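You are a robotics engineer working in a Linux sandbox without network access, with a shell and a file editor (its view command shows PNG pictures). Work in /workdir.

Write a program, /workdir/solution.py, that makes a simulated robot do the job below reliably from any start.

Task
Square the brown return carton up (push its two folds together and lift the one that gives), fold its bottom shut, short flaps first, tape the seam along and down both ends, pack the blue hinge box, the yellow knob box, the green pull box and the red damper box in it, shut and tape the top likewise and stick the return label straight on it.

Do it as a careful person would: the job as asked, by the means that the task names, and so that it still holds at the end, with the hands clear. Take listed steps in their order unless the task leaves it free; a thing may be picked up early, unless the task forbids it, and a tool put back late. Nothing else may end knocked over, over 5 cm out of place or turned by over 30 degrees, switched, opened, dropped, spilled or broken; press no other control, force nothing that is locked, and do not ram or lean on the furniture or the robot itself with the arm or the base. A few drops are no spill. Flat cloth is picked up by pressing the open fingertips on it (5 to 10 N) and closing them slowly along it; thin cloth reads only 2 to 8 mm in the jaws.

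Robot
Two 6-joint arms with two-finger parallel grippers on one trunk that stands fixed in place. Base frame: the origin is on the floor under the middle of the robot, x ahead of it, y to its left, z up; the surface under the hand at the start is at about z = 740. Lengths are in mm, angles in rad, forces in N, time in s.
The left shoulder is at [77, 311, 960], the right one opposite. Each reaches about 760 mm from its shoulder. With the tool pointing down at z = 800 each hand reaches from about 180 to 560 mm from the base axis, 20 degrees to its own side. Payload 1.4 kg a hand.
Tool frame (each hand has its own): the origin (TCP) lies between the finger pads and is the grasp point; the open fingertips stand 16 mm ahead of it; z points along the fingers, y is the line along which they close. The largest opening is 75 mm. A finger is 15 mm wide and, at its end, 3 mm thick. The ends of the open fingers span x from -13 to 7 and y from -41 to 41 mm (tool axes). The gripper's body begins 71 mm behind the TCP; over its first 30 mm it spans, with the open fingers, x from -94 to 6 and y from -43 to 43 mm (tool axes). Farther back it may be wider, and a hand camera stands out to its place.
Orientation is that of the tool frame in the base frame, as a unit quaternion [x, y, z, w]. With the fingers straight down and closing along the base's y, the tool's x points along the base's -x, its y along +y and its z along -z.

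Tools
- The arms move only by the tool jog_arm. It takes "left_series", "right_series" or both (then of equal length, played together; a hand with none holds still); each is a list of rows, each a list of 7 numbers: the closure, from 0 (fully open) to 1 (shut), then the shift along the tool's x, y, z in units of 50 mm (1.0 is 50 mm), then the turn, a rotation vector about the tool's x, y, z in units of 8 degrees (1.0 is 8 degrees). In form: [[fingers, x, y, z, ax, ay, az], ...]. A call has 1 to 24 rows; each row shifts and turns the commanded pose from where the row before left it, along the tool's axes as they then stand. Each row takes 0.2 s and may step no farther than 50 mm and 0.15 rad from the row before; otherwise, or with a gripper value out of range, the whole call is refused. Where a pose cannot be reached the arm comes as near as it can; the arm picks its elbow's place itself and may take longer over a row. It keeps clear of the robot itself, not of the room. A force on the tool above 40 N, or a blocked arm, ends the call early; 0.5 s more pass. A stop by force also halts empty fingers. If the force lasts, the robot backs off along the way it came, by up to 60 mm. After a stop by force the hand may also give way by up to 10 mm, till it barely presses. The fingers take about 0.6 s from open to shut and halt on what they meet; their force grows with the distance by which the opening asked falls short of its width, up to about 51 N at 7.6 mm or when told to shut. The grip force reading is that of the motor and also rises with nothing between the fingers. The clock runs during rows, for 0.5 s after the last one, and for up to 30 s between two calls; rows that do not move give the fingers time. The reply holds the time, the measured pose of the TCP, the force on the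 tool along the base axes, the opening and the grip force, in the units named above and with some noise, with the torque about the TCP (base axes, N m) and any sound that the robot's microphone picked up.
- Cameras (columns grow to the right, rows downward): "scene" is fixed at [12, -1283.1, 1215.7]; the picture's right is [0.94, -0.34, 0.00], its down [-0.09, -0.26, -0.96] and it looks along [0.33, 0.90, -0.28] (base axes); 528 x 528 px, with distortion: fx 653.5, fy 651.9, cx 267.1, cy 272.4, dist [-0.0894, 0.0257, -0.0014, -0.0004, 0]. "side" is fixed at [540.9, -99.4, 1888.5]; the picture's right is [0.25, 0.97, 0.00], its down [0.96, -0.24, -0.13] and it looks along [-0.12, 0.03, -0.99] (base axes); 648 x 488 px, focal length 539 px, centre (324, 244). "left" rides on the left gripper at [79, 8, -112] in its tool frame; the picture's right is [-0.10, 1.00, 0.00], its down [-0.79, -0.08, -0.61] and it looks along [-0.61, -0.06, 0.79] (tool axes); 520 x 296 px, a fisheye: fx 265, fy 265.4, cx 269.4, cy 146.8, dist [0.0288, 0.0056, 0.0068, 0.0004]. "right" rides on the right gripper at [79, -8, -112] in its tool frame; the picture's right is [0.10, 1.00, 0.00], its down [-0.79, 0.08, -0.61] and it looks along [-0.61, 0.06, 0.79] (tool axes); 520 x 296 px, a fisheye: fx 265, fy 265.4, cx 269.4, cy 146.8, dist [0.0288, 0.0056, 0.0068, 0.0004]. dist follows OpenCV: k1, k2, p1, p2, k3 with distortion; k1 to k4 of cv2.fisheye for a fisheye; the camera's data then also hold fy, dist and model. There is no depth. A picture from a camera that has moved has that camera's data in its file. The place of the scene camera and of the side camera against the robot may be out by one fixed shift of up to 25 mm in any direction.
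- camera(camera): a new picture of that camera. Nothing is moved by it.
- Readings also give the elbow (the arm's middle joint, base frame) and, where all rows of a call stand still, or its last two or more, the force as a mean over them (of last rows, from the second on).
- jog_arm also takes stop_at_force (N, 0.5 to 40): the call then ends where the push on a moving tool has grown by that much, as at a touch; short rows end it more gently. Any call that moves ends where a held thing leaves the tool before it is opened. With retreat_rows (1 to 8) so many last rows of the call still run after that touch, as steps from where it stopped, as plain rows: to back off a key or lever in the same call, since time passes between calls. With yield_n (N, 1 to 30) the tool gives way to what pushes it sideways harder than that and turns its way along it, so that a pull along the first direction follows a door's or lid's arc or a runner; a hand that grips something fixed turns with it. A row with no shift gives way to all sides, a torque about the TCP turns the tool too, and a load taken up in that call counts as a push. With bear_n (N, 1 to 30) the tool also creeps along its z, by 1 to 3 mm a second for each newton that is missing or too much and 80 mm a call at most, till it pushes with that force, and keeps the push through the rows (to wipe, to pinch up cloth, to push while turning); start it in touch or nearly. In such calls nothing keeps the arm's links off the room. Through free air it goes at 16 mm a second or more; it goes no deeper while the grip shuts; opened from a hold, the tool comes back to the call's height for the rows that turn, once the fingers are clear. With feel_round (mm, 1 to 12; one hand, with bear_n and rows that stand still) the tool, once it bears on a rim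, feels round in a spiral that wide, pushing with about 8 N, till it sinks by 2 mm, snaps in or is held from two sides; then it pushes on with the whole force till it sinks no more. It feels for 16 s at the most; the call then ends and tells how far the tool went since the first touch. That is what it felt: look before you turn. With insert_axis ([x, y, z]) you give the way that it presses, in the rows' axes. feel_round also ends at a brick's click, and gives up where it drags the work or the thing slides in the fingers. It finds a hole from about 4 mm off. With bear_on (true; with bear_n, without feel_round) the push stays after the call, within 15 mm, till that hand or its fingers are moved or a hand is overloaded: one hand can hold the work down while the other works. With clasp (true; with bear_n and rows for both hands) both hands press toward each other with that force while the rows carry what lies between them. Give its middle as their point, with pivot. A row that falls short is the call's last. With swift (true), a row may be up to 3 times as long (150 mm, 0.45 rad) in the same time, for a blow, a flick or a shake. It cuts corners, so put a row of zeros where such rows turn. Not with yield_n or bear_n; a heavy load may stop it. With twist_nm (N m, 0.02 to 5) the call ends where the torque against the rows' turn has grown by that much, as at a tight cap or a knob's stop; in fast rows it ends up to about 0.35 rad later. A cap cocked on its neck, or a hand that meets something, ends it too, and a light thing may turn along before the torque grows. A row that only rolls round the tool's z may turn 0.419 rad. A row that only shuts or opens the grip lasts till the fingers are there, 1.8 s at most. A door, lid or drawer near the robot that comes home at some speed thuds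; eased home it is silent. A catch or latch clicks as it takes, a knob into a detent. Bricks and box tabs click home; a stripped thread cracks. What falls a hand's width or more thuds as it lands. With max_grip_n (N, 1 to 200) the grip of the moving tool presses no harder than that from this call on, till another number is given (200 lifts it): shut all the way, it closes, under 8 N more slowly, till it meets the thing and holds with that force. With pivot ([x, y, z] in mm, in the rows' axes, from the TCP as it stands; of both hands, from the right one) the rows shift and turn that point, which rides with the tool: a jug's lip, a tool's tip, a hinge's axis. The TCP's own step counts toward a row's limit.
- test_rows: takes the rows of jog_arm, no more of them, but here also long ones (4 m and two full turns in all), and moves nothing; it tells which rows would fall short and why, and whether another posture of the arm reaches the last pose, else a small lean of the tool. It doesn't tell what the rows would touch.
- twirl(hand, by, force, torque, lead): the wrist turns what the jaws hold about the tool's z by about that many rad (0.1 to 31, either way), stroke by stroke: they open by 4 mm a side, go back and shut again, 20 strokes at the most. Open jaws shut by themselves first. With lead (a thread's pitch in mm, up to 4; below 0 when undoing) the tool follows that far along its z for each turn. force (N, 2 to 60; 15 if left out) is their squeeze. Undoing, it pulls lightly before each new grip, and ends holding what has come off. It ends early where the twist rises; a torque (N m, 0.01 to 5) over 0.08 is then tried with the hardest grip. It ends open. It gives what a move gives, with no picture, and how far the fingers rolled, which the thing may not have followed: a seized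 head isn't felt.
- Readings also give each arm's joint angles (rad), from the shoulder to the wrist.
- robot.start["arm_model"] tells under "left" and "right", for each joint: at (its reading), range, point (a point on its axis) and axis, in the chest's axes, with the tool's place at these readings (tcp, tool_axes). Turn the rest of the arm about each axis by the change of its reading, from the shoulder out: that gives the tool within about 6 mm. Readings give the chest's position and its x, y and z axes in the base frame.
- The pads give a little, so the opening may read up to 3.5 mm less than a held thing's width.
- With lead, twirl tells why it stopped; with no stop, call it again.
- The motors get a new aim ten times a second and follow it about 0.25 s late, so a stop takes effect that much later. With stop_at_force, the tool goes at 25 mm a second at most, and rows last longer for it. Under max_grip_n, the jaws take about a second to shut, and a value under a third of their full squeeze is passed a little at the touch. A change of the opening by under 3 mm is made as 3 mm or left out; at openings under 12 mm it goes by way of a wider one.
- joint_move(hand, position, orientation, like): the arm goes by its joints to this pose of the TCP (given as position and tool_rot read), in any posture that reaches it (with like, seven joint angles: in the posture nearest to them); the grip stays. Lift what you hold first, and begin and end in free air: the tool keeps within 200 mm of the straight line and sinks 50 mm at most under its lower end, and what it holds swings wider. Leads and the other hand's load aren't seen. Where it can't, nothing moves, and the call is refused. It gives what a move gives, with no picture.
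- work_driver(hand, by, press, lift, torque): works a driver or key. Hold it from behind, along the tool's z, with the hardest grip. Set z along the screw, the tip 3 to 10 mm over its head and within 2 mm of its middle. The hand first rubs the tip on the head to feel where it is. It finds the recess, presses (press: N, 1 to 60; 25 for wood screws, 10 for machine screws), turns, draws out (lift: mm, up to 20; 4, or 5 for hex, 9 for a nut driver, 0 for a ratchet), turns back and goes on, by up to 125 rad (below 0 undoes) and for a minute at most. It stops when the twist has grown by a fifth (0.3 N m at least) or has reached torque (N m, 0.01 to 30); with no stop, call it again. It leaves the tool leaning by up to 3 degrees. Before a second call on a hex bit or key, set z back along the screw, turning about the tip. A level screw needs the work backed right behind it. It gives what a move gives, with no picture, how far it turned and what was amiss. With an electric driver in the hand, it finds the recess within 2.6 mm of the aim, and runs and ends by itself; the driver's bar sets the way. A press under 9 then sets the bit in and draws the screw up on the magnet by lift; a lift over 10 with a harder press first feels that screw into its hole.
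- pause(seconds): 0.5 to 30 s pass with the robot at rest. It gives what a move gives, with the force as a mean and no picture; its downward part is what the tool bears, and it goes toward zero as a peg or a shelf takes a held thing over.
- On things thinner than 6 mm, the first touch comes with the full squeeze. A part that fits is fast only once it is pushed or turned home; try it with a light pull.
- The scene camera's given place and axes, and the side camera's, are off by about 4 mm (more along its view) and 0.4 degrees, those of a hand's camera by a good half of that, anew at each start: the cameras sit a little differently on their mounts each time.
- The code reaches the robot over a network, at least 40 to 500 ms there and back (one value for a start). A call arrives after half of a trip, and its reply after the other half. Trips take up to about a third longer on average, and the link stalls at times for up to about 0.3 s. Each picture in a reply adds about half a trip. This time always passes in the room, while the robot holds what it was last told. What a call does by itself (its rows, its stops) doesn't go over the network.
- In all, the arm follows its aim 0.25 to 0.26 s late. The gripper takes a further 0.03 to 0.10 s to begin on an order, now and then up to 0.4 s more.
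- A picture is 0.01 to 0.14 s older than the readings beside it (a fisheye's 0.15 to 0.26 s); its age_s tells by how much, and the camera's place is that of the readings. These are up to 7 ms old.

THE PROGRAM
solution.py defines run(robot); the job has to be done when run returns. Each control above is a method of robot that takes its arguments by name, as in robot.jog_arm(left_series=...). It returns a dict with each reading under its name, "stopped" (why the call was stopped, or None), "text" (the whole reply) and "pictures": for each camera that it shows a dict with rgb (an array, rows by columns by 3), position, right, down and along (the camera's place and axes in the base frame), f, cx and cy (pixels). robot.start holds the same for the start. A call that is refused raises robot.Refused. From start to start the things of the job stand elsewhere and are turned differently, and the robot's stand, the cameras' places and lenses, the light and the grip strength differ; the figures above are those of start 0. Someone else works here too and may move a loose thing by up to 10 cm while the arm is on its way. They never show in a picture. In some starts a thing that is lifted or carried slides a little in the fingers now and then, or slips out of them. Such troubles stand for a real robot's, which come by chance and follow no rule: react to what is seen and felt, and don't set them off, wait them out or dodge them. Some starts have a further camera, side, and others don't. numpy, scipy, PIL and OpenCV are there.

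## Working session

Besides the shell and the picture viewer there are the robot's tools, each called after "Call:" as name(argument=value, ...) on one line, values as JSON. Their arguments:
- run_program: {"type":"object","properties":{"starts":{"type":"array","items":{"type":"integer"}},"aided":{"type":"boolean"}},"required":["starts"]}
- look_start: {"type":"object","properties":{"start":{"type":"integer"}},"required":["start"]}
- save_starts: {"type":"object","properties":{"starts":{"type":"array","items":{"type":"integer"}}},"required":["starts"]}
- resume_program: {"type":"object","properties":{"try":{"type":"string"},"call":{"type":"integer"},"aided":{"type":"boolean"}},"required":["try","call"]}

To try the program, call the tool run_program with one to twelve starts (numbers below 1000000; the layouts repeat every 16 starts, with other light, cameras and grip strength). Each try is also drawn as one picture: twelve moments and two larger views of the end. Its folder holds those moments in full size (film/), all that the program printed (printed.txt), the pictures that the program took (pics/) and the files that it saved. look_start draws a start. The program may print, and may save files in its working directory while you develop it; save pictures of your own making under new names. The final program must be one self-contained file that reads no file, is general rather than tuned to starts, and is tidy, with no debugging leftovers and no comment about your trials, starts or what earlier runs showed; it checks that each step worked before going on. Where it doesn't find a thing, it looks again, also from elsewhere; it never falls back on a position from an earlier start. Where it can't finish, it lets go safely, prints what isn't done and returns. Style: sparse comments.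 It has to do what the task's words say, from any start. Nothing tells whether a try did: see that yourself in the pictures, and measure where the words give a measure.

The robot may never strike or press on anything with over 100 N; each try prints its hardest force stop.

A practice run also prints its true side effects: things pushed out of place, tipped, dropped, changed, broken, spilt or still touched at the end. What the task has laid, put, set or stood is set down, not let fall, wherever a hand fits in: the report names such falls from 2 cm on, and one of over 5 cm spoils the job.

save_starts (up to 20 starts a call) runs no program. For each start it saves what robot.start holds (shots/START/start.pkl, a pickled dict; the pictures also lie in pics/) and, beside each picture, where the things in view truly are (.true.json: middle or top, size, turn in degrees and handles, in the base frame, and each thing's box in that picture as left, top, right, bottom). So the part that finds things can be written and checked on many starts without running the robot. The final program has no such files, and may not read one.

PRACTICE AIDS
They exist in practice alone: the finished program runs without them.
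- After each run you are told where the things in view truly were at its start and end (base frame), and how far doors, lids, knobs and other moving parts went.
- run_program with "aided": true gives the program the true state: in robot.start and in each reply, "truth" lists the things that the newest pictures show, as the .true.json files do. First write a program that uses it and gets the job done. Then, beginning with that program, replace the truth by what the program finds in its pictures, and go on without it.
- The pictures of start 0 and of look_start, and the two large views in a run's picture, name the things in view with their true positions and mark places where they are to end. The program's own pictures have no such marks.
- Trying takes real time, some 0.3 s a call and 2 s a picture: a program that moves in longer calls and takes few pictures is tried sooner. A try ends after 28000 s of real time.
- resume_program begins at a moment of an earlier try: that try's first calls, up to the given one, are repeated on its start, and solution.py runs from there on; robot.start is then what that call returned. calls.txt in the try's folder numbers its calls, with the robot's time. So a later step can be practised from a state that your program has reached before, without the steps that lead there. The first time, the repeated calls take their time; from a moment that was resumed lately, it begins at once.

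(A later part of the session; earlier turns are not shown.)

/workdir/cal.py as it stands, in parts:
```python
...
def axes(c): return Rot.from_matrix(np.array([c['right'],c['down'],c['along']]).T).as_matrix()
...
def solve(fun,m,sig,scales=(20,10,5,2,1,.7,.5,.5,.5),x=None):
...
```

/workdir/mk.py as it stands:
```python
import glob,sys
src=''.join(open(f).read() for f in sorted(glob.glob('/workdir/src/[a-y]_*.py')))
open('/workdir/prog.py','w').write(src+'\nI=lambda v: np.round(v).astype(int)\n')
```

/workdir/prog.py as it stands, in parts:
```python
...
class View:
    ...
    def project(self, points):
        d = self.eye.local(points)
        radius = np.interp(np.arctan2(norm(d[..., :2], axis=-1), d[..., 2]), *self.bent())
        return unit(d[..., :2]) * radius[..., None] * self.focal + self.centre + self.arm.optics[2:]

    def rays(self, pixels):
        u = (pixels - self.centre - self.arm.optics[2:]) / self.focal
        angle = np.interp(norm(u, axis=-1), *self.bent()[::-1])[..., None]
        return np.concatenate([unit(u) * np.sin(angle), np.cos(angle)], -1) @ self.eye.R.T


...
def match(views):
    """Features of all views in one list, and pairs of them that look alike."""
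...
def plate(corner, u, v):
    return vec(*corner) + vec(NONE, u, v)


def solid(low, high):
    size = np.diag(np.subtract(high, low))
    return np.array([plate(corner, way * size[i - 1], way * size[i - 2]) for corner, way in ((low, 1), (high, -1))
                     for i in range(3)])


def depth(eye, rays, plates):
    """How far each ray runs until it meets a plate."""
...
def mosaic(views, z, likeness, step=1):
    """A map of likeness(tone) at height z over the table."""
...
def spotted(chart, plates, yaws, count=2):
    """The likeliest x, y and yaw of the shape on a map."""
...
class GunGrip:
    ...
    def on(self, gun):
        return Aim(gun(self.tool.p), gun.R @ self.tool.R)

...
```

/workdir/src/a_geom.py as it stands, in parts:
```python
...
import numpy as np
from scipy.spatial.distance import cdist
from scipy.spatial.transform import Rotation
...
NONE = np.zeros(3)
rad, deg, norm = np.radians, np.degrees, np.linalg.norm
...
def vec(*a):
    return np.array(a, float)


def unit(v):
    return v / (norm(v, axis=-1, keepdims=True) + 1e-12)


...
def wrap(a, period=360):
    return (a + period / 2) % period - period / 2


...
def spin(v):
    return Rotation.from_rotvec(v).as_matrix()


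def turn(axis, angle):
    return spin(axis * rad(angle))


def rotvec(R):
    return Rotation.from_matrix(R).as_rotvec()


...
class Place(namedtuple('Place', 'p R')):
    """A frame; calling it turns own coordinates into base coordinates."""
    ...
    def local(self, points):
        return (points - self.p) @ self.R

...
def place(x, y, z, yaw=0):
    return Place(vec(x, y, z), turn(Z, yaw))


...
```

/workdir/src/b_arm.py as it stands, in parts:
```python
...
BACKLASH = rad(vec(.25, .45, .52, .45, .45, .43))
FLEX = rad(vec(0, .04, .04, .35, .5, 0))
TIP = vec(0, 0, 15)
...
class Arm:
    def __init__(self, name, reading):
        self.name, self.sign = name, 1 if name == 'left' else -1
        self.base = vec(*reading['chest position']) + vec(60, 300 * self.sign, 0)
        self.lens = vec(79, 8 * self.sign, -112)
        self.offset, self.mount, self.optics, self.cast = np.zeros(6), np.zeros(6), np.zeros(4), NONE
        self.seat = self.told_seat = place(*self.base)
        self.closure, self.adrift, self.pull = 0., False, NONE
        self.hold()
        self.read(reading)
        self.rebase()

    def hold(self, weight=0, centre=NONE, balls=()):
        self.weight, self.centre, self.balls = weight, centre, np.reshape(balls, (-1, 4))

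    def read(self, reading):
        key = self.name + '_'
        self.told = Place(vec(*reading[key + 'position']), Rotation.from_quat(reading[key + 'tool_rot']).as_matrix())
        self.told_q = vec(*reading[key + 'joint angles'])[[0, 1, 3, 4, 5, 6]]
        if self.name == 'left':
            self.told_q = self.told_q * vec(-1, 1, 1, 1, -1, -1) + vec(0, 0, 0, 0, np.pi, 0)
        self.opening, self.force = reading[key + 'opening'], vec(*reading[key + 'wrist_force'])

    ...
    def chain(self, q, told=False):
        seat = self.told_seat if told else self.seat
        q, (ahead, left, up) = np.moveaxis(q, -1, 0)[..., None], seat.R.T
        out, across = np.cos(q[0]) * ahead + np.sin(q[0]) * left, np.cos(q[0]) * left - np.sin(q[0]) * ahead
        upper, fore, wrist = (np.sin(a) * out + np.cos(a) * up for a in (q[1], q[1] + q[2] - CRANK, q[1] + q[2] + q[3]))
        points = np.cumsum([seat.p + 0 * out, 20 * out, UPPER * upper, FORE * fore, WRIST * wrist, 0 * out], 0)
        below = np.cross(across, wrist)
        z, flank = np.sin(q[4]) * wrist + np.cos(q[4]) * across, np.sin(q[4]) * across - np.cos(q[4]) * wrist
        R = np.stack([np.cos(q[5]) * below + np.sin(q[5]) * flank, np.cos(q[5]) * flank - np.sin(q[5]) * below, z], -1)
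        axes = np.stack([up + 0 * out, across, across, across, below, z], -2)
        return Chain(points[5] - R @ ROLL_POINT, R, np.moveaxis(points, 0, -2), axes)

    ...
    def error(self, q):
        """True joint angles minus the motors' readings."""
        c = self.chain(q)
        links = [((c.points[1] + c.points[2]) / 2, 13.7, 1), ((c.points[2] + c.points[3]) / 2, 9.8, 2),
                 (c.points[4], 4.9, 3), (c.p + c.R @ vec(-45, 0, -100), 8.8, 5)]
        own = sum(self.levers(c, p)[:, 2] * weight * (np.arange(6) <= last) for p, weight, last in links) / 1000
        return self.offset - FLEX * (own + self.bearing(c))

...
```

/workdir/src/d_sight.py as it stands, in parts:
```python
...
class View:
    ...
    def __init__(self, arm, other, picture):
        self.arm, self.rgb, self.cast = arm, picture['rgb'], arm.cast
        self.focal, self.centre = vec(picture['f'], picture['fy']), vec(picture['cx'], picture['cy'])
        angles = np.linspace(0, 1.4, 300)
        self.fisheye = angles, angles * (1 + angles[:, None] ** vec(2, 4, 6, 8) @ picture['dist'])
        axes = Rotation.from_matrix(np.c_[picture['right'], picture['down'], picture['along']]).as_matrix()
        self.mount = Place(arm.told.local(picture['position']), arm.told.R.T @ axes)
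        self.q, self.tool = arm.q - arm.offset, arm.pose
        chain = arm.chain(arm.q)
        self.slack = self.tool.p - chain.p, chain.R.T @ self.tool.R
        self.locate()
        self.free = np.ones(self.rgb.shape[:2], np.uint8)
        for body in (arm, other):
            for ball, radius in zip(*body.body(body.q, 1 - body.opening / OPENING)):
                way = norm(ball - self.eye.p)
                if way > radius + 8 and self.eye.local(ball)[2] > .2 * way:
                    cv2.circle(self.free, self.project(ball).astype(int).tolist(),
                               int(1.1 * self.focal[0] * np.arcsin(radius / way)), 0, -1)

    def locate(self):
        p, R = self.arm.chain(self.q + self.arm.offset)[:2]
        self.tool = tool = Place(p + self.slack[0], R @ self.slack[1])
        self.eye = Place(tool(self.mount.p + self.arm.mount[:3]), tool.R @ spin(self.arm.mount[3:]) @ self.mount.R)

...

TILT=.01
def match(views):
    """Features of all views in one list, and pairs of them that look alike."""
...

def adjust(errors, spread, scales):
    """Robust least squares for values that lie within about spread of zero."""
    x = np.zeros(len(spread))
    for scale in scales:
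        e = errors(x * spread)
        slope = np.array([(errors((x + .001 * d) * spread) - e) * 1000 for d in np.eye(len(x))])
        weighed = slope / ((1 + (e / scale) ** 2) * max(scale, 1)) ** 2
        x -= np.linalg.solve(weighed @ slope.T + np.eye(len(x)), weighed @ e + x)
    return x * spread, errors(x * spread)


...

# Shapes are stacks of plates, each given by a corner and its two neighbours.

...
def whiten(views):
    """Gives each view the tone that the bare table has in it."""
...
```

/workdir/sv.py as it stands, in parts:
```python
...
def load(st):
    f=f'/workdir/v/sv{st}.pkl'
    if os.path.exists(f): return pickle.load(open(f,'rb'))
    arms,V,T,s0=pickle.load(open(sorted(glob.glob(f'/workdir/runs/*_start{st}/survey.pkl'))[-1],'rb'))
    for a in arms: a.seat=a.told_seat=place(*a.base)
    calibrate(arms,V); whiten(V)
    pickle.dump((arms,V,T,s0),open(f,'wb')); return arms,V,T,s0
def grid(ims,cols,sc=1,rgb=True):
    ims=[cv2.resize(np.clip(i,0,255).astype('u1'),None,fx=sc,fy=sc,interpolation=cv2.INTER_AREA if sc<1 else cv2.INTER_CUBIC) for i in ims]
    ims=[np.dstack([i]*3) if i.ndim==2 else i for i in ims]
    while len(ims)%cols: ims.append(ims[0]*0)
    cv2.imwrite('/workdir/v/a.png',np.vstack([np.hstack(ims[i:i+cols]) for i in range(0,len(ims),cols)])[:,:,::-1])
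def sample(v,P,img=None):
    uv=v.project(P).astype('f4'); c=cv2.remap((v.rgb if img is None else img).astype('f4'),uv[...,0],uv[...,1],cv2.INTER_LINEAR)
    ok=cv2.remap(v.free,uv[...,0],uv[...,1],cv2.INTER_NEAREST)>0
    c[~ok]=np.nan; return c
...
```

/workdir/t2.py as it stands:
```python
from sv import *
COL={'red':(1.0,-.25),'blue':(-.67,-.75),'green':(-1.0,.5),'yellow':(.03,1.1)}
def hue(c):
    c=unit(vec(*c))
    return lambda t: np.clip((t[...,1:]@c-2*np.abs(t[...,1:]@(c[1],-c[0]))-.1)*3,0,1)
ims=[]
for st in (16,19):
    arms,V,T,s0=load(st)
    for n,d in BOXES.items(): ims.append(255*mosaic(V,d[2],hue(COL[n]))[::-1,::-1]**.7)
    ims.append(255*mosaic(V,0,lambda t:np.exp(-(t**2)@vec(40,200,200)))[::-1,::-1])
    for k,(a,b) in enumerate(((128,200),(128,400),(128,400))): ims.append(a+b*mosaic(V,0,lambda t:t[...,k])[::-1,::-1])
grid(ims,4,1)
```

View /workdir/v/a.png

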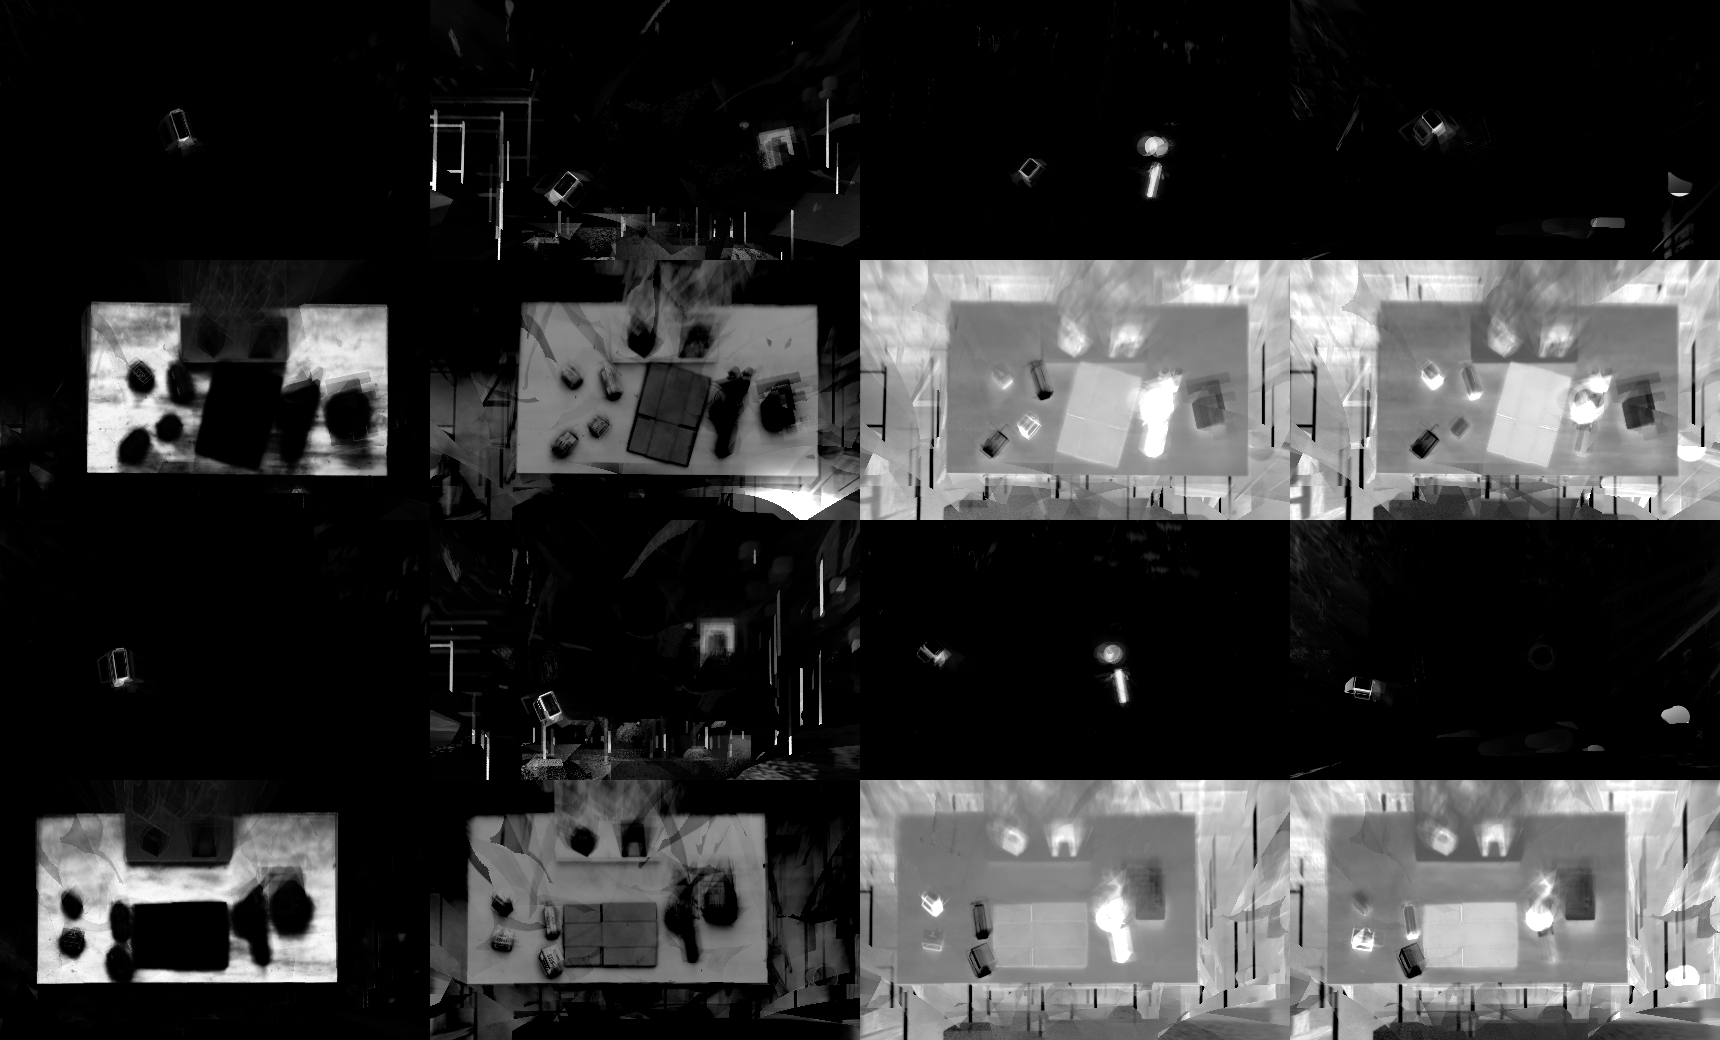

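```bash
cd /workdir; cat > t3.py <<'E'
from sv import *
np.set_printoptions(precision=2)
import scipy.sparse as sp
out={}
for st in range(16,24):
    arms,V,T,s0=load(st); n=len(V)
    pixels,pairs=match(V); owner=np.repeat(np.arange(n),[len(p) for p in pixels]); o=owner[pairs]
    eyes=[v.eye for v in V]; opt=[a.optics.copy() for a in arms]
    def err(x):
        for a,oo,d in zip(arms,opt,x[6*n:].reshape(2,4)): a.optics=oo+d*[.01,.01,1,1]
        for v,e,d in zip(V,eyes,x[:6*n].reshape(n,6)): v.eye=Place(e.p+d[:3],spin(rad(d[3:]))@e.R)
        a,b=np.vstack([v.rays(p) for v,p in zip(V,pixels)])[pairs.T]
        s=np.subtract(*np.array([v.eye.p for v in V])[o.T]); ac=np.cross(s,a)
        return 265*(ac*b).sum(1)/np.hypot(norm(ac,axis=1),norm(np.cross(s,b),axis=1))
    x=np.zeros(6*n+8); e0=err(x); J=np.array([(err(x+1e-3*d)-e0)*1e3 for d in np.eye(len(x))]).T; err(x)
    ok=abs(e0)<2.5
    out[st]=(J[ok].astype('f4'),e0[ok],[(v.arm.sign,v.q+v.arm.offset,v.eye,v.tool,v.arm.chain(v.q+v.arm.offset),(v.arm.offset-v.arm.error(v.q))/(FLEX+1e-9)) for v in V],[(a.offset,a.seat.p-a.base,rotvec(a.seat.R),a.mount) for a in arms])
    pr=np.r_[np.tile([1/3**2]*3+[1/.5**2]*3,n),[1]*8]
    for it in range(12):
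        e=e0+J@x; w=ok/(1+(e/.7)**2)**2/.4**2; x-=np.linalg.solve(J.T@(J*w[:,None])+np.diag(pr),J.T@(w*e)+pr*x)
    print(st,np.median(abs(e0[ok])).round(3),np.median(abs(e[ok])).round(3),x[:6*n].reshape(n,6).std(0))
pickle.dump(out,open('v/lin.pkl','wb'))
E
python3 t3.py
```

```text
16 0.34 0.173 [1.13 1.15 0.79 0.16 0.16 0.15]
17 0.315 0.177 [1.24 1.22 0.86 0.14 0.16 0.26]
18 0.321 0.171 [1.06 1.09 0.99 0.13 0.14 0.21]
19 0.322 0.177 [1.03 1.18 0.91 0.13 0.11 0.16]
20 0.371 0.183 [0.97 1.19 0.64 0.08 0.09 0.15]
21 0.33 0.161 [0.69 0.82 0.58 0.13 0.11 0.18]
22 0.313 0.171 [0.76 0.83 0.57 0.12 0.11 0.18]
23 0.343 0.165 [1.09 1.03 1.02 0.17 0.18 0.21]
```

```bash
cd /workdir; cat > t3.py <<'E'
from sv import *
np.set_printoptions(precision=2)
D=pickle.load(open('v/lin.pkl','rb'))
def prep(st):
    J,e0,VV,A=D[st]; J=J.astype(float); n=len(VV); x=np.zeros(6*n+8); pr=np.r_[np.tile([1/3**2]*3+[1/.5**2]*3,n),[1]*8]
    for it in range(12):
        e=e0+J@x; w=1/(1+(e/.7)**2)**2/.4**2; H=J.T@(J*w[:,None]); x-=np.linalg.solve(H+np.diag(pr),J.T@(w*e)+pr*x)
    e=e0+J@x; return H,H@x-J.T@(w*e),VV,A
PP={st:prep(st) for st in D}; pickle.dump(PP,open('v/pp.pkl','wb'))
E
python3 t3.py; cat > t4.py <<'E'
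from sv import *
np.set_printoptions(precision=2)
PP=pickle.load(open('v/pp.pkl','rb'))
def cols(st,S):
    H,g,VV,A=PP[st]; n=len(VV); C=[]; sig=[]; cur=[]; tag=[]
    def add(name,f,s,c=None,per='arm'):
        for k,sg in enumerate((1,-1)):
            groups=[[i] for i,v in enumerate(VV) if v[0]==sg] if per=='view' else [[i for i,v in enumerate(VV) if v[0]==sg]]
            for G in groups:
                col=np.zeros(6*n+8)
                for i in G: col[6*i:6*i+6]=f(*VV[i])
                C.append(col); sig.append(s); cur.append(c[k] if c is not None else 0); tag.append(name)
    rot=lambda ax,p,eye: np.r_[np.cross(ax,eye.p-p)*rad(1),ax]
    for j in range(6):
        jt=lambda sg,q,eye,tool,ch,G,j=j: rot(ch.axes[j],ch.points[j],eye)
        add(f'q{j}',jt,S['q'][j],[deg(a[0][j]) for a in A])
        if S['noise'][j]: add('n',jt,S['noise'][j],per='view')
        if S['flex'][j]: add(f'f{j}',lambda *v:-jt(*v)*v[5][j] if FLEX[j] else 0,S['flex'][j])
        if S['play'][j]: add(f'p{j}',lambda *v:-jt(*v)*np.tanh(v[5][j]/.05) if FLEX[j] else 0,S['play'][j])
        if S['ecc'][j]:
            for fn in (np.sin,np.cos): add(f'e{j}',lambda *v:jt(*v)*fn(v[1][j]),S['ecc'][j])
        if S['gain'][j]: add(f'g{j}',lambda *v:jt(*v)*(v[1][j]-[0,.2,1.8,.9,1.57,0][j]),S['gain'][j])
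    for k,ax in enumerate(np.eye(3)):
        add(f'b{k}',lambda *v:np.r_[ax,NONE],S['base'],[a[1][k] for a in A])
        if k<2: add(f't{k}',lambda sg,q,eye,tool,ch,G:rot(ax,ch.points[0],eye),S['tilt'],[deg(a[2][k]) for a in A])
        add(f'm{k}',lambda sg,q,eye,tool,ch,G:np.r_[tool.R@ax,NONE],S['mount'],[a[3][k] for a in A])
        add(f'r{k}',lambda sg,q,eye,tool,ch,G:np.r_[NONE,tool.R@ax],.25,[deg(a[3][3+k]) for a in A])
    if S['len']:
        for j in (0,1,2,3): add(f'l{j}',lambda sg,q,eye,tool,ch,G:np.r_[unit(ch.points[j+1]-ch.points[j]),NONE],S['len'])
    if S['skew']:
        for j in range(1,6):
            add(f's{j}',lambda sg,q,eye,tool,ch,G:rot(unit(ch.points[j]-ch.points[j-1]) if j<4 else np.cross(ch.axes[j],ch.axes[j-1]),ch.points[j],eye),S['skew'])
    for k in range(8): c=np.zeros(6*n+8); c[6*n+k]=1; C.append(c); sig.append(1); cur.append(0); tag.append('o')
    return np.array(C).T,np.array(sig),np.array(cur),np.array(tag)
def solve(st,S):
    H,g,_,_=PP[st]; C,sig,cur,tag=cols(st,S); B=C*sig; x0=-C@cur
    g2=B.T@(g-H@x0); M=B.T@H@B+np.eye(len(sig)); z=np.linalg.solve(M,g2)
    return .5*g2@z-.5*np.linalg.slogdet(M)[1]+g@x0-.5*x0@H@x0, z*sig,tag,np.sqrt(np.diag(np.linalg.inv(M)))*sig
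Z6=[0]*6
S0=dict(q=[1,.5,.5,2.5,2,2.2],noise=[.05]*6,flex=Z6,play=Z6,ecc=Z6,gain=Z6,base=6,tilt=.3,mount=2.2,len=0,skew=0)
ev=lambda S:np.mean([solve(st,S)[0] for st in PP])
if __name__=='__main__':
    b=ev(S0); print(b)
    for k,v in [('noise',Z6),('noise',[.02]*6),('noise',[.1]*6),('noise',[.03]*3+[.1]*3),('noise',[.1]*3+[.03]*3),('flex',[0,.03,.03,.2,.2,0]),('play',[.1]*6),('ecc',[.3]*6),('gain',[.3]*6),('base',.01),('base',3),('tilt',.001),('len',1.5),('skew',.2)]:
        print(k,v,round(ev({**S0,k:v})-b,1))
E
time python3 t4.py
```

```text
4479.042710987851
noise [0, 0, 0, 0, 0, 0] -4471.8
noise [0.02, 0.02, 0.02, 0.02, 0.02, 0.02] -336.1
noise [0.1, 0.1, 0.1, 0.1, 0.1, 0.1] 27.7
noise [0.03, 0.03, 0.03, 0.1, 0.1, 0.1] -21.6
noise [0.1, 0.1, 0.1, 0.03, 0.03, 0.03] -9.3
flex [0, 0.03, 0.03, 0.2, 0.2, 0] 6.5
play [0.1, 0.1, 0.1, 0.1, 0.1, 0.1] 13.2
ecc [0.3, 0.3, 0.3, 0.3, 0.3, 0.3] 1.5
gain [0.3, 0.3, 0.3, 0.3, 0.3, 0.3] 6.2
base 0.01 -118.2
base 3 -0.2
tilt 0.001 -63.8
len 1.5 -4.5
skew 0.2 -6.2
real	0m2.733s
user	0m5.202s
sys	0m0.052s
```

```bash
cd /workdir; cat > t5.py <<'E'
from t4 import *
import copy
S=copy.deepcopy(S0); S['noise']=[.08]*6; S['play']=[0,.1,.1,.1,.1,0]; S['flex']=[0,.02,.02,.1,.1,0]
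b=ev(S)
for rnd in range(2):
  for k in ('noise','q','base','tilt','mount','play','flex'):
    for j in (range(6) if isinstance(S[k],list) else [None]):
        for f in (1.5,1/1.5):
            T=copy.deepcopy(S)
            if j is None: T[k]*=f
            else: T[k][j]*=f
            e=ev(T)
            if e>b+.01: b,S=e,T; break
print(b,{k:np.round(v,3) for k,v in S.items()})
R={}
for st in PP:
    e,x,tag,sd=solve(st,S)
    for t in set(tag)-{'n','o'}: R.setdefault(t,[]).append(np.r_[x[tag==t],sd[tag==t][0]])
for t in sorted(R): r=np.array(R[t]); print(t,'mean %.2f sd %.2f post %.2f'%(r[:,:2].mean(),r[:,:2].std(),r[:,2].mean()), r[:4,:2].ravel())
pickle.dump(S,open('v/S.pkl','wb'))
E
time python3 t5.py
```

```text
4526.949019057734 {'q': array([1.5 , 0.33, 0.22, 2.5 , 2.  , 2.2 ]), 'noise': array([0.12, 0.05, 0.04, 0.05, 0.08, 0.05]), 'flex': array([0.  , 0.01, 0.01, 0.07, 0.15, 0.  ]), 'play': array([0.  , 0.04, 0.1 , 0.07, 0.07, 0.  ]), 'ecc': array([0, 0, 0, 0, 0, 0]), 'gain': array([0, 0, 0, 0, 0, 0]), 'base': np.float64(4.0), 'tilt': np.float64(0.2), 'mount': np.float64(2.2), 'len': np.int64(0), 'skew': np.int64(0)}
b0 mean 0.00 sd 1.85 post 3.79 [-2.    2.    2.44 -2.43  1.7  -1.69  0.37 -0.37]
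b1 mean 0.00 sd 2.08 post 2.83 [-2.66  2.66  2.26 -2.26 -1.38  1.39  0.17 -0.16]
b2 mean 0.00 sd 2.38 post 2.94 [ 1.12 -1.11 -2.7   2.71 -2.31  2.31 -2.41  2.41]
f1 mean 0.00 sd 0.00 post 0.00 [ 0.    0.    0.    0.01  0.01  0.   -0.    0.  ]
f2 mean 0.00 sd 0.00 post 0.01 [-0.   -0.01  0.   -0.    0.    0.    0.   -0.01]
f3 mean -0.04 sd 0.03 post 0.04 [-0.04 -0.07 -0.07 -0.05 -0.03  0.   -0.08  0.02]
f4 mean 0.08 sd 0.04 post 0.13 [0.04 0.09 0.04 0.13 0.07 0.11 0.12 0.04]
m0 mean 0.02 sd 2.15 post 0.17 [ 0.7  -1.79 -1.12  2.26 -0.75 -1.45  2.22  2.56]
m1 mean 0.25 sd 1.37 post 0.54 [ 1.46 -1.33  1.18 -0.22 -0.56 -0.14 -2.5   2.76]
m2 mean -0.54 sd 1.84 post 0.34 [-1.41  1.32  0.35 -3.34 -0.21 -0.05  0.1  -3.28]
p1 mean 0.00 sd 0.02 post 0.04 [ 0.01  0.    0.01  0.06  0.01 -0.01  0.01 -0.01]
p2 mean 0.02 sd 0.03 post 0.09 [ 0.   -0.    0.01  0.    0.05  0.03  0.01 -0.03]
p3 mean 0.02 sd 0.03 post 0.07 [-0.    0.08 -0.   -0.02  0.01 -0.   -0.    0.07]
p4 mean 0.06 sd 0.02 post 0.03 [0.05 0.09 0.06 0.03 0.07 0.05 0.07 0.06]
q0 mean 0.64 sd 1.30 post 0.48 [-1.95 -1.02  1.86  1.72  0.73  1.8   0.48  0.05]
q1 mean 0.23 sd 0.29 post 0.07 [0.32 0.05 0.46 0.27 0.29 0.68 0.3  0.63]
q2 mean 0.12 sd 0.15 post 0.12 [ 0.01 -0.    0.05  0.02  0.24  0.15  0.05 -0.14]
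q3 mean 0.52 sd 2.69 post 0.11 [-0.91  3.88  1.55 -3.96  2.62 -1.62  2.39  1.06]
q4 mean 0.01 sd 1.71 post 0.03 [-1.96  1.93  0.15 -1.36 -2.47  1.49  0.61 -1.25]
q5 mean 0.42 sd 1.89 post 0.24 [ 1.36 -1.23 -1.28 -1.61  0.24 -0.09  3.18 -1.76]
r0 mean 0.11 sd 0.13 post 0.04 [ 0.08  0.3   0.19  0.18  0.04 -0.09  0.21 -0.15]
r1 mean -0.03 sd 0.16 post 0.04 [ 0.21 -0.12 -0.24 -0.2   0.04 -0.38  0.03 -0.04]
r2 mean -0.00 sd 0.05 post 0.24 [-0.03  0.01 -0.06 -0.04  0.01  0.01  0.13 -0.08]
t0 mean 0.02 sd 0.12 post 0.14 [-0.15  0.12  0.12 -0.05 -0.18  0.24  0.01  0.06]
t1 mean -0.00 sd 0.18 post 0.14 [-0.02  0.02 -0.09  0.09  0.14 -0.14  0.1  -0.1 ]
real	0m22.521s
user	0m44.463s
sys	0m0.036s
```

```bash
cd /workdir; python3 - <<'E'
p='src/b_arm.py'; s=open(p).read()
s=s.replace("""        self.offset, self.mount, self.optics, self.cast = np.zeros(6), np.zeros(6), np.zeros(4), NONE
        self.seat = self.told_seat = place(*self.base)
        self.closure, self.adrift, self.pull = 0., False, NONE
""","""        self.closure, self.adrift, self.pull = 0., False, NONE
        self.tune(np.zeros(21))
""")
s=s.replace("""    def hold(self, weight=0""","""    def tune(self, faults):
        self.faults = faults
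        self.offset, self.mount, self.optics, tilt, shift = np.split(faults, (6, 12, 16, 18))
        self.seat = Place(self.base + shift, spin(np.r_[tilt, 0]))

    def hold(self, weight=0""")
s=s.replace("seat = self.told_seat if told else self.seat","seat = Place(self.base, np.eye(3)) if told else self.seat")
s=s.replace("FLEX = rad(vec(0, .04, .04, .35, .5, 0))","FLEX = rad(vec(0, .04, .04, .33, .6, 0))")
open(p,'w').write(s)
p='src/d_sight.py'; s=open(p).read()
s=s.replace("self.arm, self.rgb, self.cast = arm, picture['rgb'], arm.cast","self.arm, self.rgb, self.cast = arm, picture['rgb'], NONE")
s=s.replace("TILT=.01\n","")
a,b=s.index("def adjust("),s.index("# Shapes are stacks")
s=s[:a]+'''FAULTS = np.r_[rad([.7, .35, .3, 3, 2, 2.2]), [2.2] * 3, [.004] * 3, .005, .005, 2, 2, .0035, .0035, 10, 6, 6]
JITTER = rad(vec(.12, .05, .05, .06, .08, .05))


def calibrate(arms, views):
    """Finds the faults of joints, cameras and shoulders for which the views agree; gives the points they agree on."""
    pixels, pairs = match(views)
    owner, size = np.repeat(np.arange(len(views)), [len(p) for p in pixels]), len(FAULTS)
    share = np.c_[np.kron([[view.arm is arm for arm in arms] for view in views], np.diag(FAULTS)),
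                  np.kron(np.eye(len(views)), np.eye(size, 6) * JITTER)]
    columns = (owner[pairs][..., None] * size + np.arange(size)).ravel()

    def lines(faults):
        found = []
        for view, own, spots in zip(views, faults.reshape(-1, size), pixels):
            view.arm.tune(own)
            view.locate()
            found.append(np.stack(np.broadcast_arrays(view.eye.p, view.rays(spots))))
        return np.hstack(found)[:, pairs.T].swapaxes(0, 1)

    def error(a, b):
        across = np.cross(a[0] - b[0], a[1])
        return 265 * (across * b[1]).sum(1) / np.hypot(norm(across, axis=1), norm(np.cross(a[0] - b[0], b[1]), axis=1))

    x = np.zeros(share.shape[1])
    for scale in (25, 15, 8, 4, 2, 1, .7, .7):
        a, b = lines(share @ x)
        e = error(a, b)
        moved = [lines(share @ x + np.tile(d, len(views))) for d in np.diag(FAULTS) / 1000]
        slope = (np.array([(error(c, b), error(a, d)) for c, d in moved]).T - e[:, None, None]) * 1000 / FAULTS
        slope = csr_matrix((slope.ravel(), columns, np.arange(len(e) + 1) * 2 * size), (len(e), len(share)))
        for _ in range(4):
            weighed = slope.T.multiply(1 / ((1 + (e / scale) ** 2) * .7 * scale) ** 2).tocsr()
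            step = np.linalg.solve(share.T @ (weighed @ slope) @ share + np.eye(len(x)), share.T @ (weighed @ e) + x)
            x, e = x - step, e - slope @ (share @ step)
    a, b = lines(share @ x)
    for arm, own in zip(arms, x[:2 * size].reshape(2, -1)):
        arm.tune(own * FAULTS)
    normal = np.cross(a[1], b[1])
    way = (np.cross(b[0] - a[0], b[1]) * normal).sum(1) / ((normal ** 2).sum(1) + 1e-9)
    return (a[0] + way[:, None] * a[1])[(np.abs(error(a, b)) < .7) & (norm(normal, axis=1) > .25)]


'''+s[b:]
s=s.replace("""        self.tool = tool = Place(""","""        tool = Place(""").replace("self.q, self.tool = arm.q - arm.offset, arm.pose\n        chain = arm.chain(arm.q)\n        self.slack = self.tool.p - chain.p, chain.R.T @ self.tool.R","chain, tool = arm.chain(arm.q), arm.pose\n        self.q, self.slack = arm.q - arm.offset, (tool.p - chain.p, chain.R.T @ tool.R)")
open(p,'w').write(s)
s=open('sv.py').read()
s=s.replace("    for a in arms: a.seat=a.told_seat=place(*a.base)\n    calibrate(arms,V); whiten(V)","    T['pts']=calibrate(arms,V); whiten(V)")
open('sv.py','w').write(s)
E
sed -i 's/^from scipy.spatial.distance/from scipy.sparse import csr_matrix\nfrom scipy.spatial.distance/' src/a_geom.py; python3 mk.py; rm v/sv*.pkl
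cat > t.py <<'E'
from sv import *
np.set_printoptions(precision=2)
for st in range(16,24):
    t=time.time(); arms,V,T,s0=load(st); Pt=T['pts']; m=(Pt[:,0]>310)&(Pt[:,0]<800)&(abs(Pt[:,1]-50)<480)
    print(st,'t%.0f'%(time.time()-t),len(Pt),*[np.r_[deg(a.offset),a.faults[18:]] for a in arms]); print('   ',np.histogram(Pt[m,2],np.arange(726,790,2))[0])
E
python3 t.py
```

```text
16 t11 5757 [-0.7   0.29  0.04 -0.96 -1.96  1.35 -8.54 -2.79  1.55] [ 0.22 -0.01 -0.12  3.97  1.93 -1.27  8.59  2.76 -1.44]
    [  3   4  10  13  19  13  20  30  44  53  44 104  97  89  62  63  28  69  36  52  21  98  73  50  36  34  70  13   8  21  13]
17 t11 6535 [ 0.33  0.44  0.1   1.49  0.15 -1.32 10.48  2.02 -2.12] [  0.18   0.3    0.    -3.97  -1.37  -1.61 -10.28  -2.02   2.3 ]
    [ 23  15  27  40  40  44  31  31  51  74  55  72  47  33  57  38  21  69 137  32  13   6  30  30  14  16  12  34  15  27   4]
18 t11 6561 [-0.39  0.29  0.23  2.66 -2.47  0.21  7.42 -1.43 -2.81] [ 0.72  0.61  0.24 -1.65  1.5  -0.05 -7.35  1.53  2.84]
    [ 4 11 15 17 14 22 26 26 44 42 32 28 16  6  6 18 14 35 22  4  3  1  3  1  0  4  1  1  1  1  0]
19 t9 4809 [ 0.24  0.22  0.13  2.33  0.61  3.21  1.57  0.34 -1.85] [-0.19  0.49 -0.12  1.15 -1.27 -1.8  -1.57 -0.28  1.86]
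    [ 2  4  9 20 14 31 30 24 30 95 61 69 30 11 18 18  9 12 10 50 14 23  6 36  9  4  3  7  2  4  3]
20 t10 4052 [ 0.84 -0.23  0.02  3.86  2.13  0.52  6.72  2.7  -2.29] [-0.47  0.13  0.15 -0.01 -2.34  1.21 -6.71 -2.65  2.35]
    [  0   1   2   3   2   6   7  17  24  25  22  22  76 104  35  30  17  13  40  18  36  38  37  42  94  48  23  37  10  14  10]
21 t11 6707 [-0.58 -0.19  0.14 -3.21 -0.82  4.74 -3.28 -3.35 -0.15] [ 0.45  0.27  0.09 -0.15  2.8  -0.82  3.36  3.4   0.15]
    [  4   4  18  29  14  24  39  28  29  51  62  98  56  31  20  14  26  19  28  27 150  80  87  86  35  51  23  14  19  33  17]
22 t11 5770 [ 0.59 -0.21  0.58 -0.57  2.54  2.63  1.12  0.32 -1.63] [-0.58  0.03  0.51 -0.81 -1.56 -1.82 -0.76 -0.28  1.69]
    [ 6 11 11 12 38 35 21 17 17 46 52 68 59 15 11  9 10 19 48 31 12 11 11 39 16  4  6  4  4  2  2]
23 t11 6315 [ 0.32  0.66  0.09  6.25  0.02 -0.47 14.78  0.93 -4.11] [  0.42  -0.18   0.16  -1.91   0.23   1.93 -14.67  -0.87   4.13]
    [  0   2   2   7  11  17  33  22  38  42  26 189 219  83  35  19  37  51  42  19  13  90  85 102 118  76  77  15  24  22  53]
```

```bash
cd /workdir; cat > t.py <<'E'
from sv import *
np.set_printoptions(precision=1)
COL={'red':(1.0,-.25),'blue':(-.67,-.75),'green':(-1.0,.5),'yellow':(.03,1.1)}
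def hue(c):
    c=unit(vec(*c))
    return lambda t: np.clip((t[...,1:]@c-1.5*np.abs(t[...,1:]@(c[1],-c[0]))-.08)*4,0,1)*np.clip(2*t[...,0]+3.4,0,1)*(np.clip(2*t[...,0]+3,0,1) if c[1]<-.5 else 1)
NAME={'blue':'blue hinge box','yellow':'yellow knob box','green':'green pull box','red':'red damper box'}
def ring(d):
    return np.array([plate((-d[0]/2,s*d[1]/2,0),d[0]*X,-s*4*Y) for s in (1,-1)]+[plate((s*d[0]/2,-d[1]/2,0),d[1]*Y,-s*4*X) for s in (1,-1)])
def disc(c,r): return np.array([place(*c,a)(plate((-r*cos(15),-r*sin(15),0),2*r*cos(15)*X,2*r*sin(15)*Y)) for a in range(0,180,30)])
FLAT=np.vstack([solid((-111,-126.5,0),(110,126.5,3.5)),solid((110,-123,2),(261,123,7)),solid((-111,-123,4),(38,123,9.5)),solid((42,-126.5,8),(261,126.5,12))])
GUN=np.vstack([solid((-153,-28,10),(-33,-6,48)),disc((15,8.5,55),36)])
def near(V,p,n=10): return sorted([v for v in V if v.sample(v.free,v.project(vec([[*p[:2],760]]).reshape(1,1,3)))[1].all()],key=lambda v:norm(v.eye.p-(*p[:2],760))/unit(v.eye.p-(*p[:2],760))[2])[:n]
def lay(pl): return lambda x:place(x[0],x[1],TABLE+x[3],x[2])(pl)
for st in range(16,24):
    arms,V,T,s0=load(st); F=[]
    bare=mosaic(V,0,lambda t:np.exp(-(t**2)@vec(30,150,150)))
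    tb=spotted(bare,plate((-340,-600,0),680*X,1200*Y)[None],np.arange(-12,12.1,1),1)[0]; on=(np.abs(place(*tb[:2],0,tb[2]).local(GRID))[...,:2]<(350,610)).all(-1)
    brown=mosaic(V,6,lambda t:np.exp(-((t-(-.32,.11,.2))**2)@vec(15,150,80)))
    S=spotted(brown*on,FLAT,range(-135,45,3),1); x,q=fit(near(V,S[0],14),lay(FLAT),[np.r_[s,0] for s in S],(12,12,4,6),vec(-2,3,3)); F.append(('carton',x,q,S[0],360))
    red=mosaic(V,50,hue(COL['red']))*on; S=spotted(red,GUN,range(0,360,5),1); x,q=fit(near(V,S[0]),lay(GUN),[np.r_[s,0] for s in S],(12,12,6,6),vec(0,3,-3)); F.append(('red tape gun',x,q,S[0],360))
    on&=(np.abs(place(*x[:2],0,x[2]).local(GRID))[...,:2]>(175,70)).any(-1)
    for n,d in BOXES.items():
        S=spotted(mosaic(V,d[2],hue(COL[n]))**.5*on,ring(d),range(0,180,10),3)
        x,q=fit(near(V,S[0]),lay(solid(-d/2*(1,1,0),d*(.5,.5,1))),[np.r_[s,0] for s in S],(15,15,12,6),np.r_[0,unit(vec(*COL[n]))]*5); F.append((NAME[n],x,q,S[0],180))
    fd=solid((-60,-59,0),(60,59,75)); S=spotted(mosaic(V,60,lambda t:np.clip(-2*t[...,0]-1.2,0,1)*(t[...,1]<.05))*on,fd,range(-135,-45,5),2)
    x,q=fit(near(V,S[0]),lay(fd),[np.r_[s,0] for s in S],(25,25,12,6),vec(-1.5,-1,-1)); F.append(('label feeder',x,q,S[0],90))
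    A=np.array([f[1][:2] for f in F]); B=np.array([T[f[0]]['centre'][:2] for f in F]); a,b=A-A.mean(0),B-B.mean(0); th=np.arctan2(np.sum(b[:,0]*a[:,1]-b[:,1]*a[:,0]),np.sum(a*b))
    E=a-b@turn(Z,deg(th))[:2,:2].T; print(st,'table',tb,'shift',A.mean(0)-B.mean(0),'rot %.1f'%deg(th))
    print('   ',' | '.join('%s %.1f %.1f y%.1f z%.1f q%.2f'%(f[0][:6],*e,wrap(f[1][2]-T[f[0]]['yaw']-deg(th),f[4]),f[1][3],f[2]) for f,e in zip(F,E)))
E
time python3 t.py
```

```text
16 table [584. -88.   0.] shift [-8.4 -1.4] rot 0.1
    carton -2.4 0.9 y0.1 z-3.5 q0.56 | red ta 5.1 -0.6 y-0.7 z-5.2 q0.57 | green  0.5 0.5 y-0.8 z-4.3 q0.60 | blue h 0.3 0.9 y-0.3 z-0.9 q0.80 | red da -0.7 0.3 y-0.2 z-1.8 q0.78 | yellow -0.0 1.0 y0.5 z-4.9 q0.60 | label  -2.7 -3.0 y2.2 z-4.6 q0.46
17 table [640.  64.   0.] shift [-4.2  4. ] rot 1.3
    carton 3.8 1.3 y-0.8 z-8.6 q0.53 | red ta 6.3 1.3 y-1.8 z-9.7 q0.55 | green  11.3 2.0 y-0.8 z-6.8 q0.68 | blue h 8.9 2.2 y-0.9 z-6.2 q0.84 | red da 6.2 -1.4 y-1.9 z-9.5 q0.67 | yellow -30.3 -1.6 y-6.8 z-16.5 q0.39 | label  -6.2 -3.7 y-1.2 z-11.1 q0.51
18 table [680.  64.   0.] shift [-7.   3.5] rot 1.3
    carton -3.9 2.9 y-1.6 z-8.4 q0.56 | red ta 0.1 2.1 y-1.2 z-12.2 q0.61 | green  3.0 -0.0 y-1.1 z-10.0 q0.52 | blue h 2.0 1.6 y0.1 z-9.5 q0.66 | red da 3.2 4.6 y-0.4 z-5.3 q0.76 | yellow -6.0 -7.5 y-86.0 z-8.2 q0.39 | label  1.6 -3.7 y-0.1 z-12.8 q0.60
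19 table [628. 112.   0.] shift [-12.    1.4] rot 0.4
    carton -2.0 0.1 y-0.4 z-5.8 q0.59 | red ta 7.8 0.6 y-0.4 z-9.5 q0.52 | green  0.9 0.3 y0.7 z-6.5 q0.65 | blue h -0.3 0.0 y0.4 z-3.7 q0.85 | red da -0.5 0.3 y1.1 z-6.9 q0.62 | yellow -0.2 0.1 y-0.2 z-5.4 q0.69 | label  -5.6 -1.5 y0.6 z-7.5 q0.52
20 table [532. 112.   0.] shift [-6.7  3.7] rot 1.3
    carton -5.0 -0.5 y-1.2 z-2.3 q0.58 | red ta 8.7 2.1 y-1.1 z-4.3 q0.56 | green  -1.2 0.9 y-0.6 z-0.2 q0.76 | blue h -1.0 -0.9 y-1.2 z-2.0 q0.89 | red da 1.1 -1.7 y-0.4 z-2.2 q0.75 | yellow 1.5 -0.3 y-1.7 z-1.3 q0.76 | label  -4.2 0.4 y-0.9 z-0.9 q0.46
21 table [596.  56.   0.] shift [ 7.6 -1. ] rot 0.2
    carton -4.1 -1.0 y-1.1 z-5.5 q0.56 | red ta 2.4 0.4 y-0.2 z-8.5 q0.58 | green  -0.4 -2.1 y-0.8 z-7.1 q0.58 | blue h 1.2 0.0 y-0.9 z-5.7 q0.81 | red da 1.3 0.6 y-1.1 z-4.0 q0.75 | yellow -1.1 1.4 y0.5 z-2.9 q0.65 | label  0.8 0.7 y-0.8 z-3.2 q0.47
22 table [636. 104.   0.] shift [-1.9 -2.2] rot -0.1
    carton -1.0 -0.8 y0.2 z-6.7 q0.57 | red ta 3.5 1.9 y1.2 z-2.3 q0.55 | green  0.0 0.3 y0.3 z-6.1 q0.68 | blue h -1.4 -0.3 y0.4 z-7.7 q0.80 | red da 1.2 0.9 y0.3 z-8.1 q0.61 | yellow -0.3 0.3 y0.1 z-3.9 q0.70 | label  -2.0 -2.4 y0.6 z-8.0 q0.53
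23 table [532.  16.   1.] shift [-10.9   3.4] rot 0.8
    carton -2.4 0.0 y-0.3 z-4.0 q0.53 | red ta 8.8 0.1 y-2.4 z-5.8 q0.56 | green  0.4 -1.9 y-0.3 z-5.1 q0.61 | blue h -0.3 1.1 y-0.3 z-0.5 q0.80 | red da -0.5 -0.2 y-0.0 z-3.6 q0.80 | yellow -0.9 1.3 y1.2 z-0.8 q0.68 | label  -5.2 -0.5 y-0.4 z-6.0 q0.44
real	1m3.560s
user	1m12.972s
sys	0m1.238s
```

```bash
cd /workdir; cat >> sv.py <<'E'
def overlay(v,pl,size=70,sc=4,col=(0,255,255),all_=False):
    c=v.project(pl.reshape(-1,3).mean(0)); w,h=(size if isinstance(size,tuple) else (size,size)); x0,y0=int(c[0]-w/2),int(c[1]-h/2)
    im=np.pad(v.rgb,((400,400),(400,400),(0,0)))[max(y0+400,0):y0+400+h,max(x0+400,0):x0+400+w]
    if im.shape[:2]!=(h,w): return np.zeros((int(h*sc),int(w*sc),3),'u1')
    im=cv2.resize(im,None,fx=sc,fy=sc,interpolation=cv2.INTER_CUBIC)
    W=(CORNERS[:,None]+np.linspace(0,1,9)[:,None]*SIDES[:,None]).reshape(-1,3); Q=(W@pl).reshape(-1,3)
    vis=depth(v.eye.p,unit(Q-v.eye.p),pl)>norm(Q-v.eye.p,axis=1)-3
    for p in ((v.project(Q[vis|all_])-(x0,y0)+.5)*sc-.5): cv2.circle(im,np.round(p).astype(int).tolist(),1,col,-1)
    return im
E
python3 - <<'E'
s=open('/workdir/t.py').read()
s=s.replace("range(16,24)","(18,19)").replace("for st in","ims=[]\nfor st in")
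s+='''    ims+=[overlay(v,lay(solid(-BOXES['blue']/2*(1,1,0),BOXES['blue']*(.5,.5,1)))(F[3][1]),100,3,(255,0,255)) for v in near(V,F[3][1],3)]
    ims+=[overlay(v,lay(fd)(F[6][1]),150,2) for v in near(V,F[6][1],3)]
    ims+=[overlay(v,lay(GUN)(F[1][1]),200,1.5) for v in near(V,F[1][1],3)]
    ims+=[overlay(v,lay(FLAT)(F[0][1]),300,1,(255,0,255)) for v in near(V,F[0][1],3)]
grid(ims,6)
'''
open('/workdir/t2.py','w').write(s)
E
python3 t2.py >/dev/null
```

```text
(no output)
```

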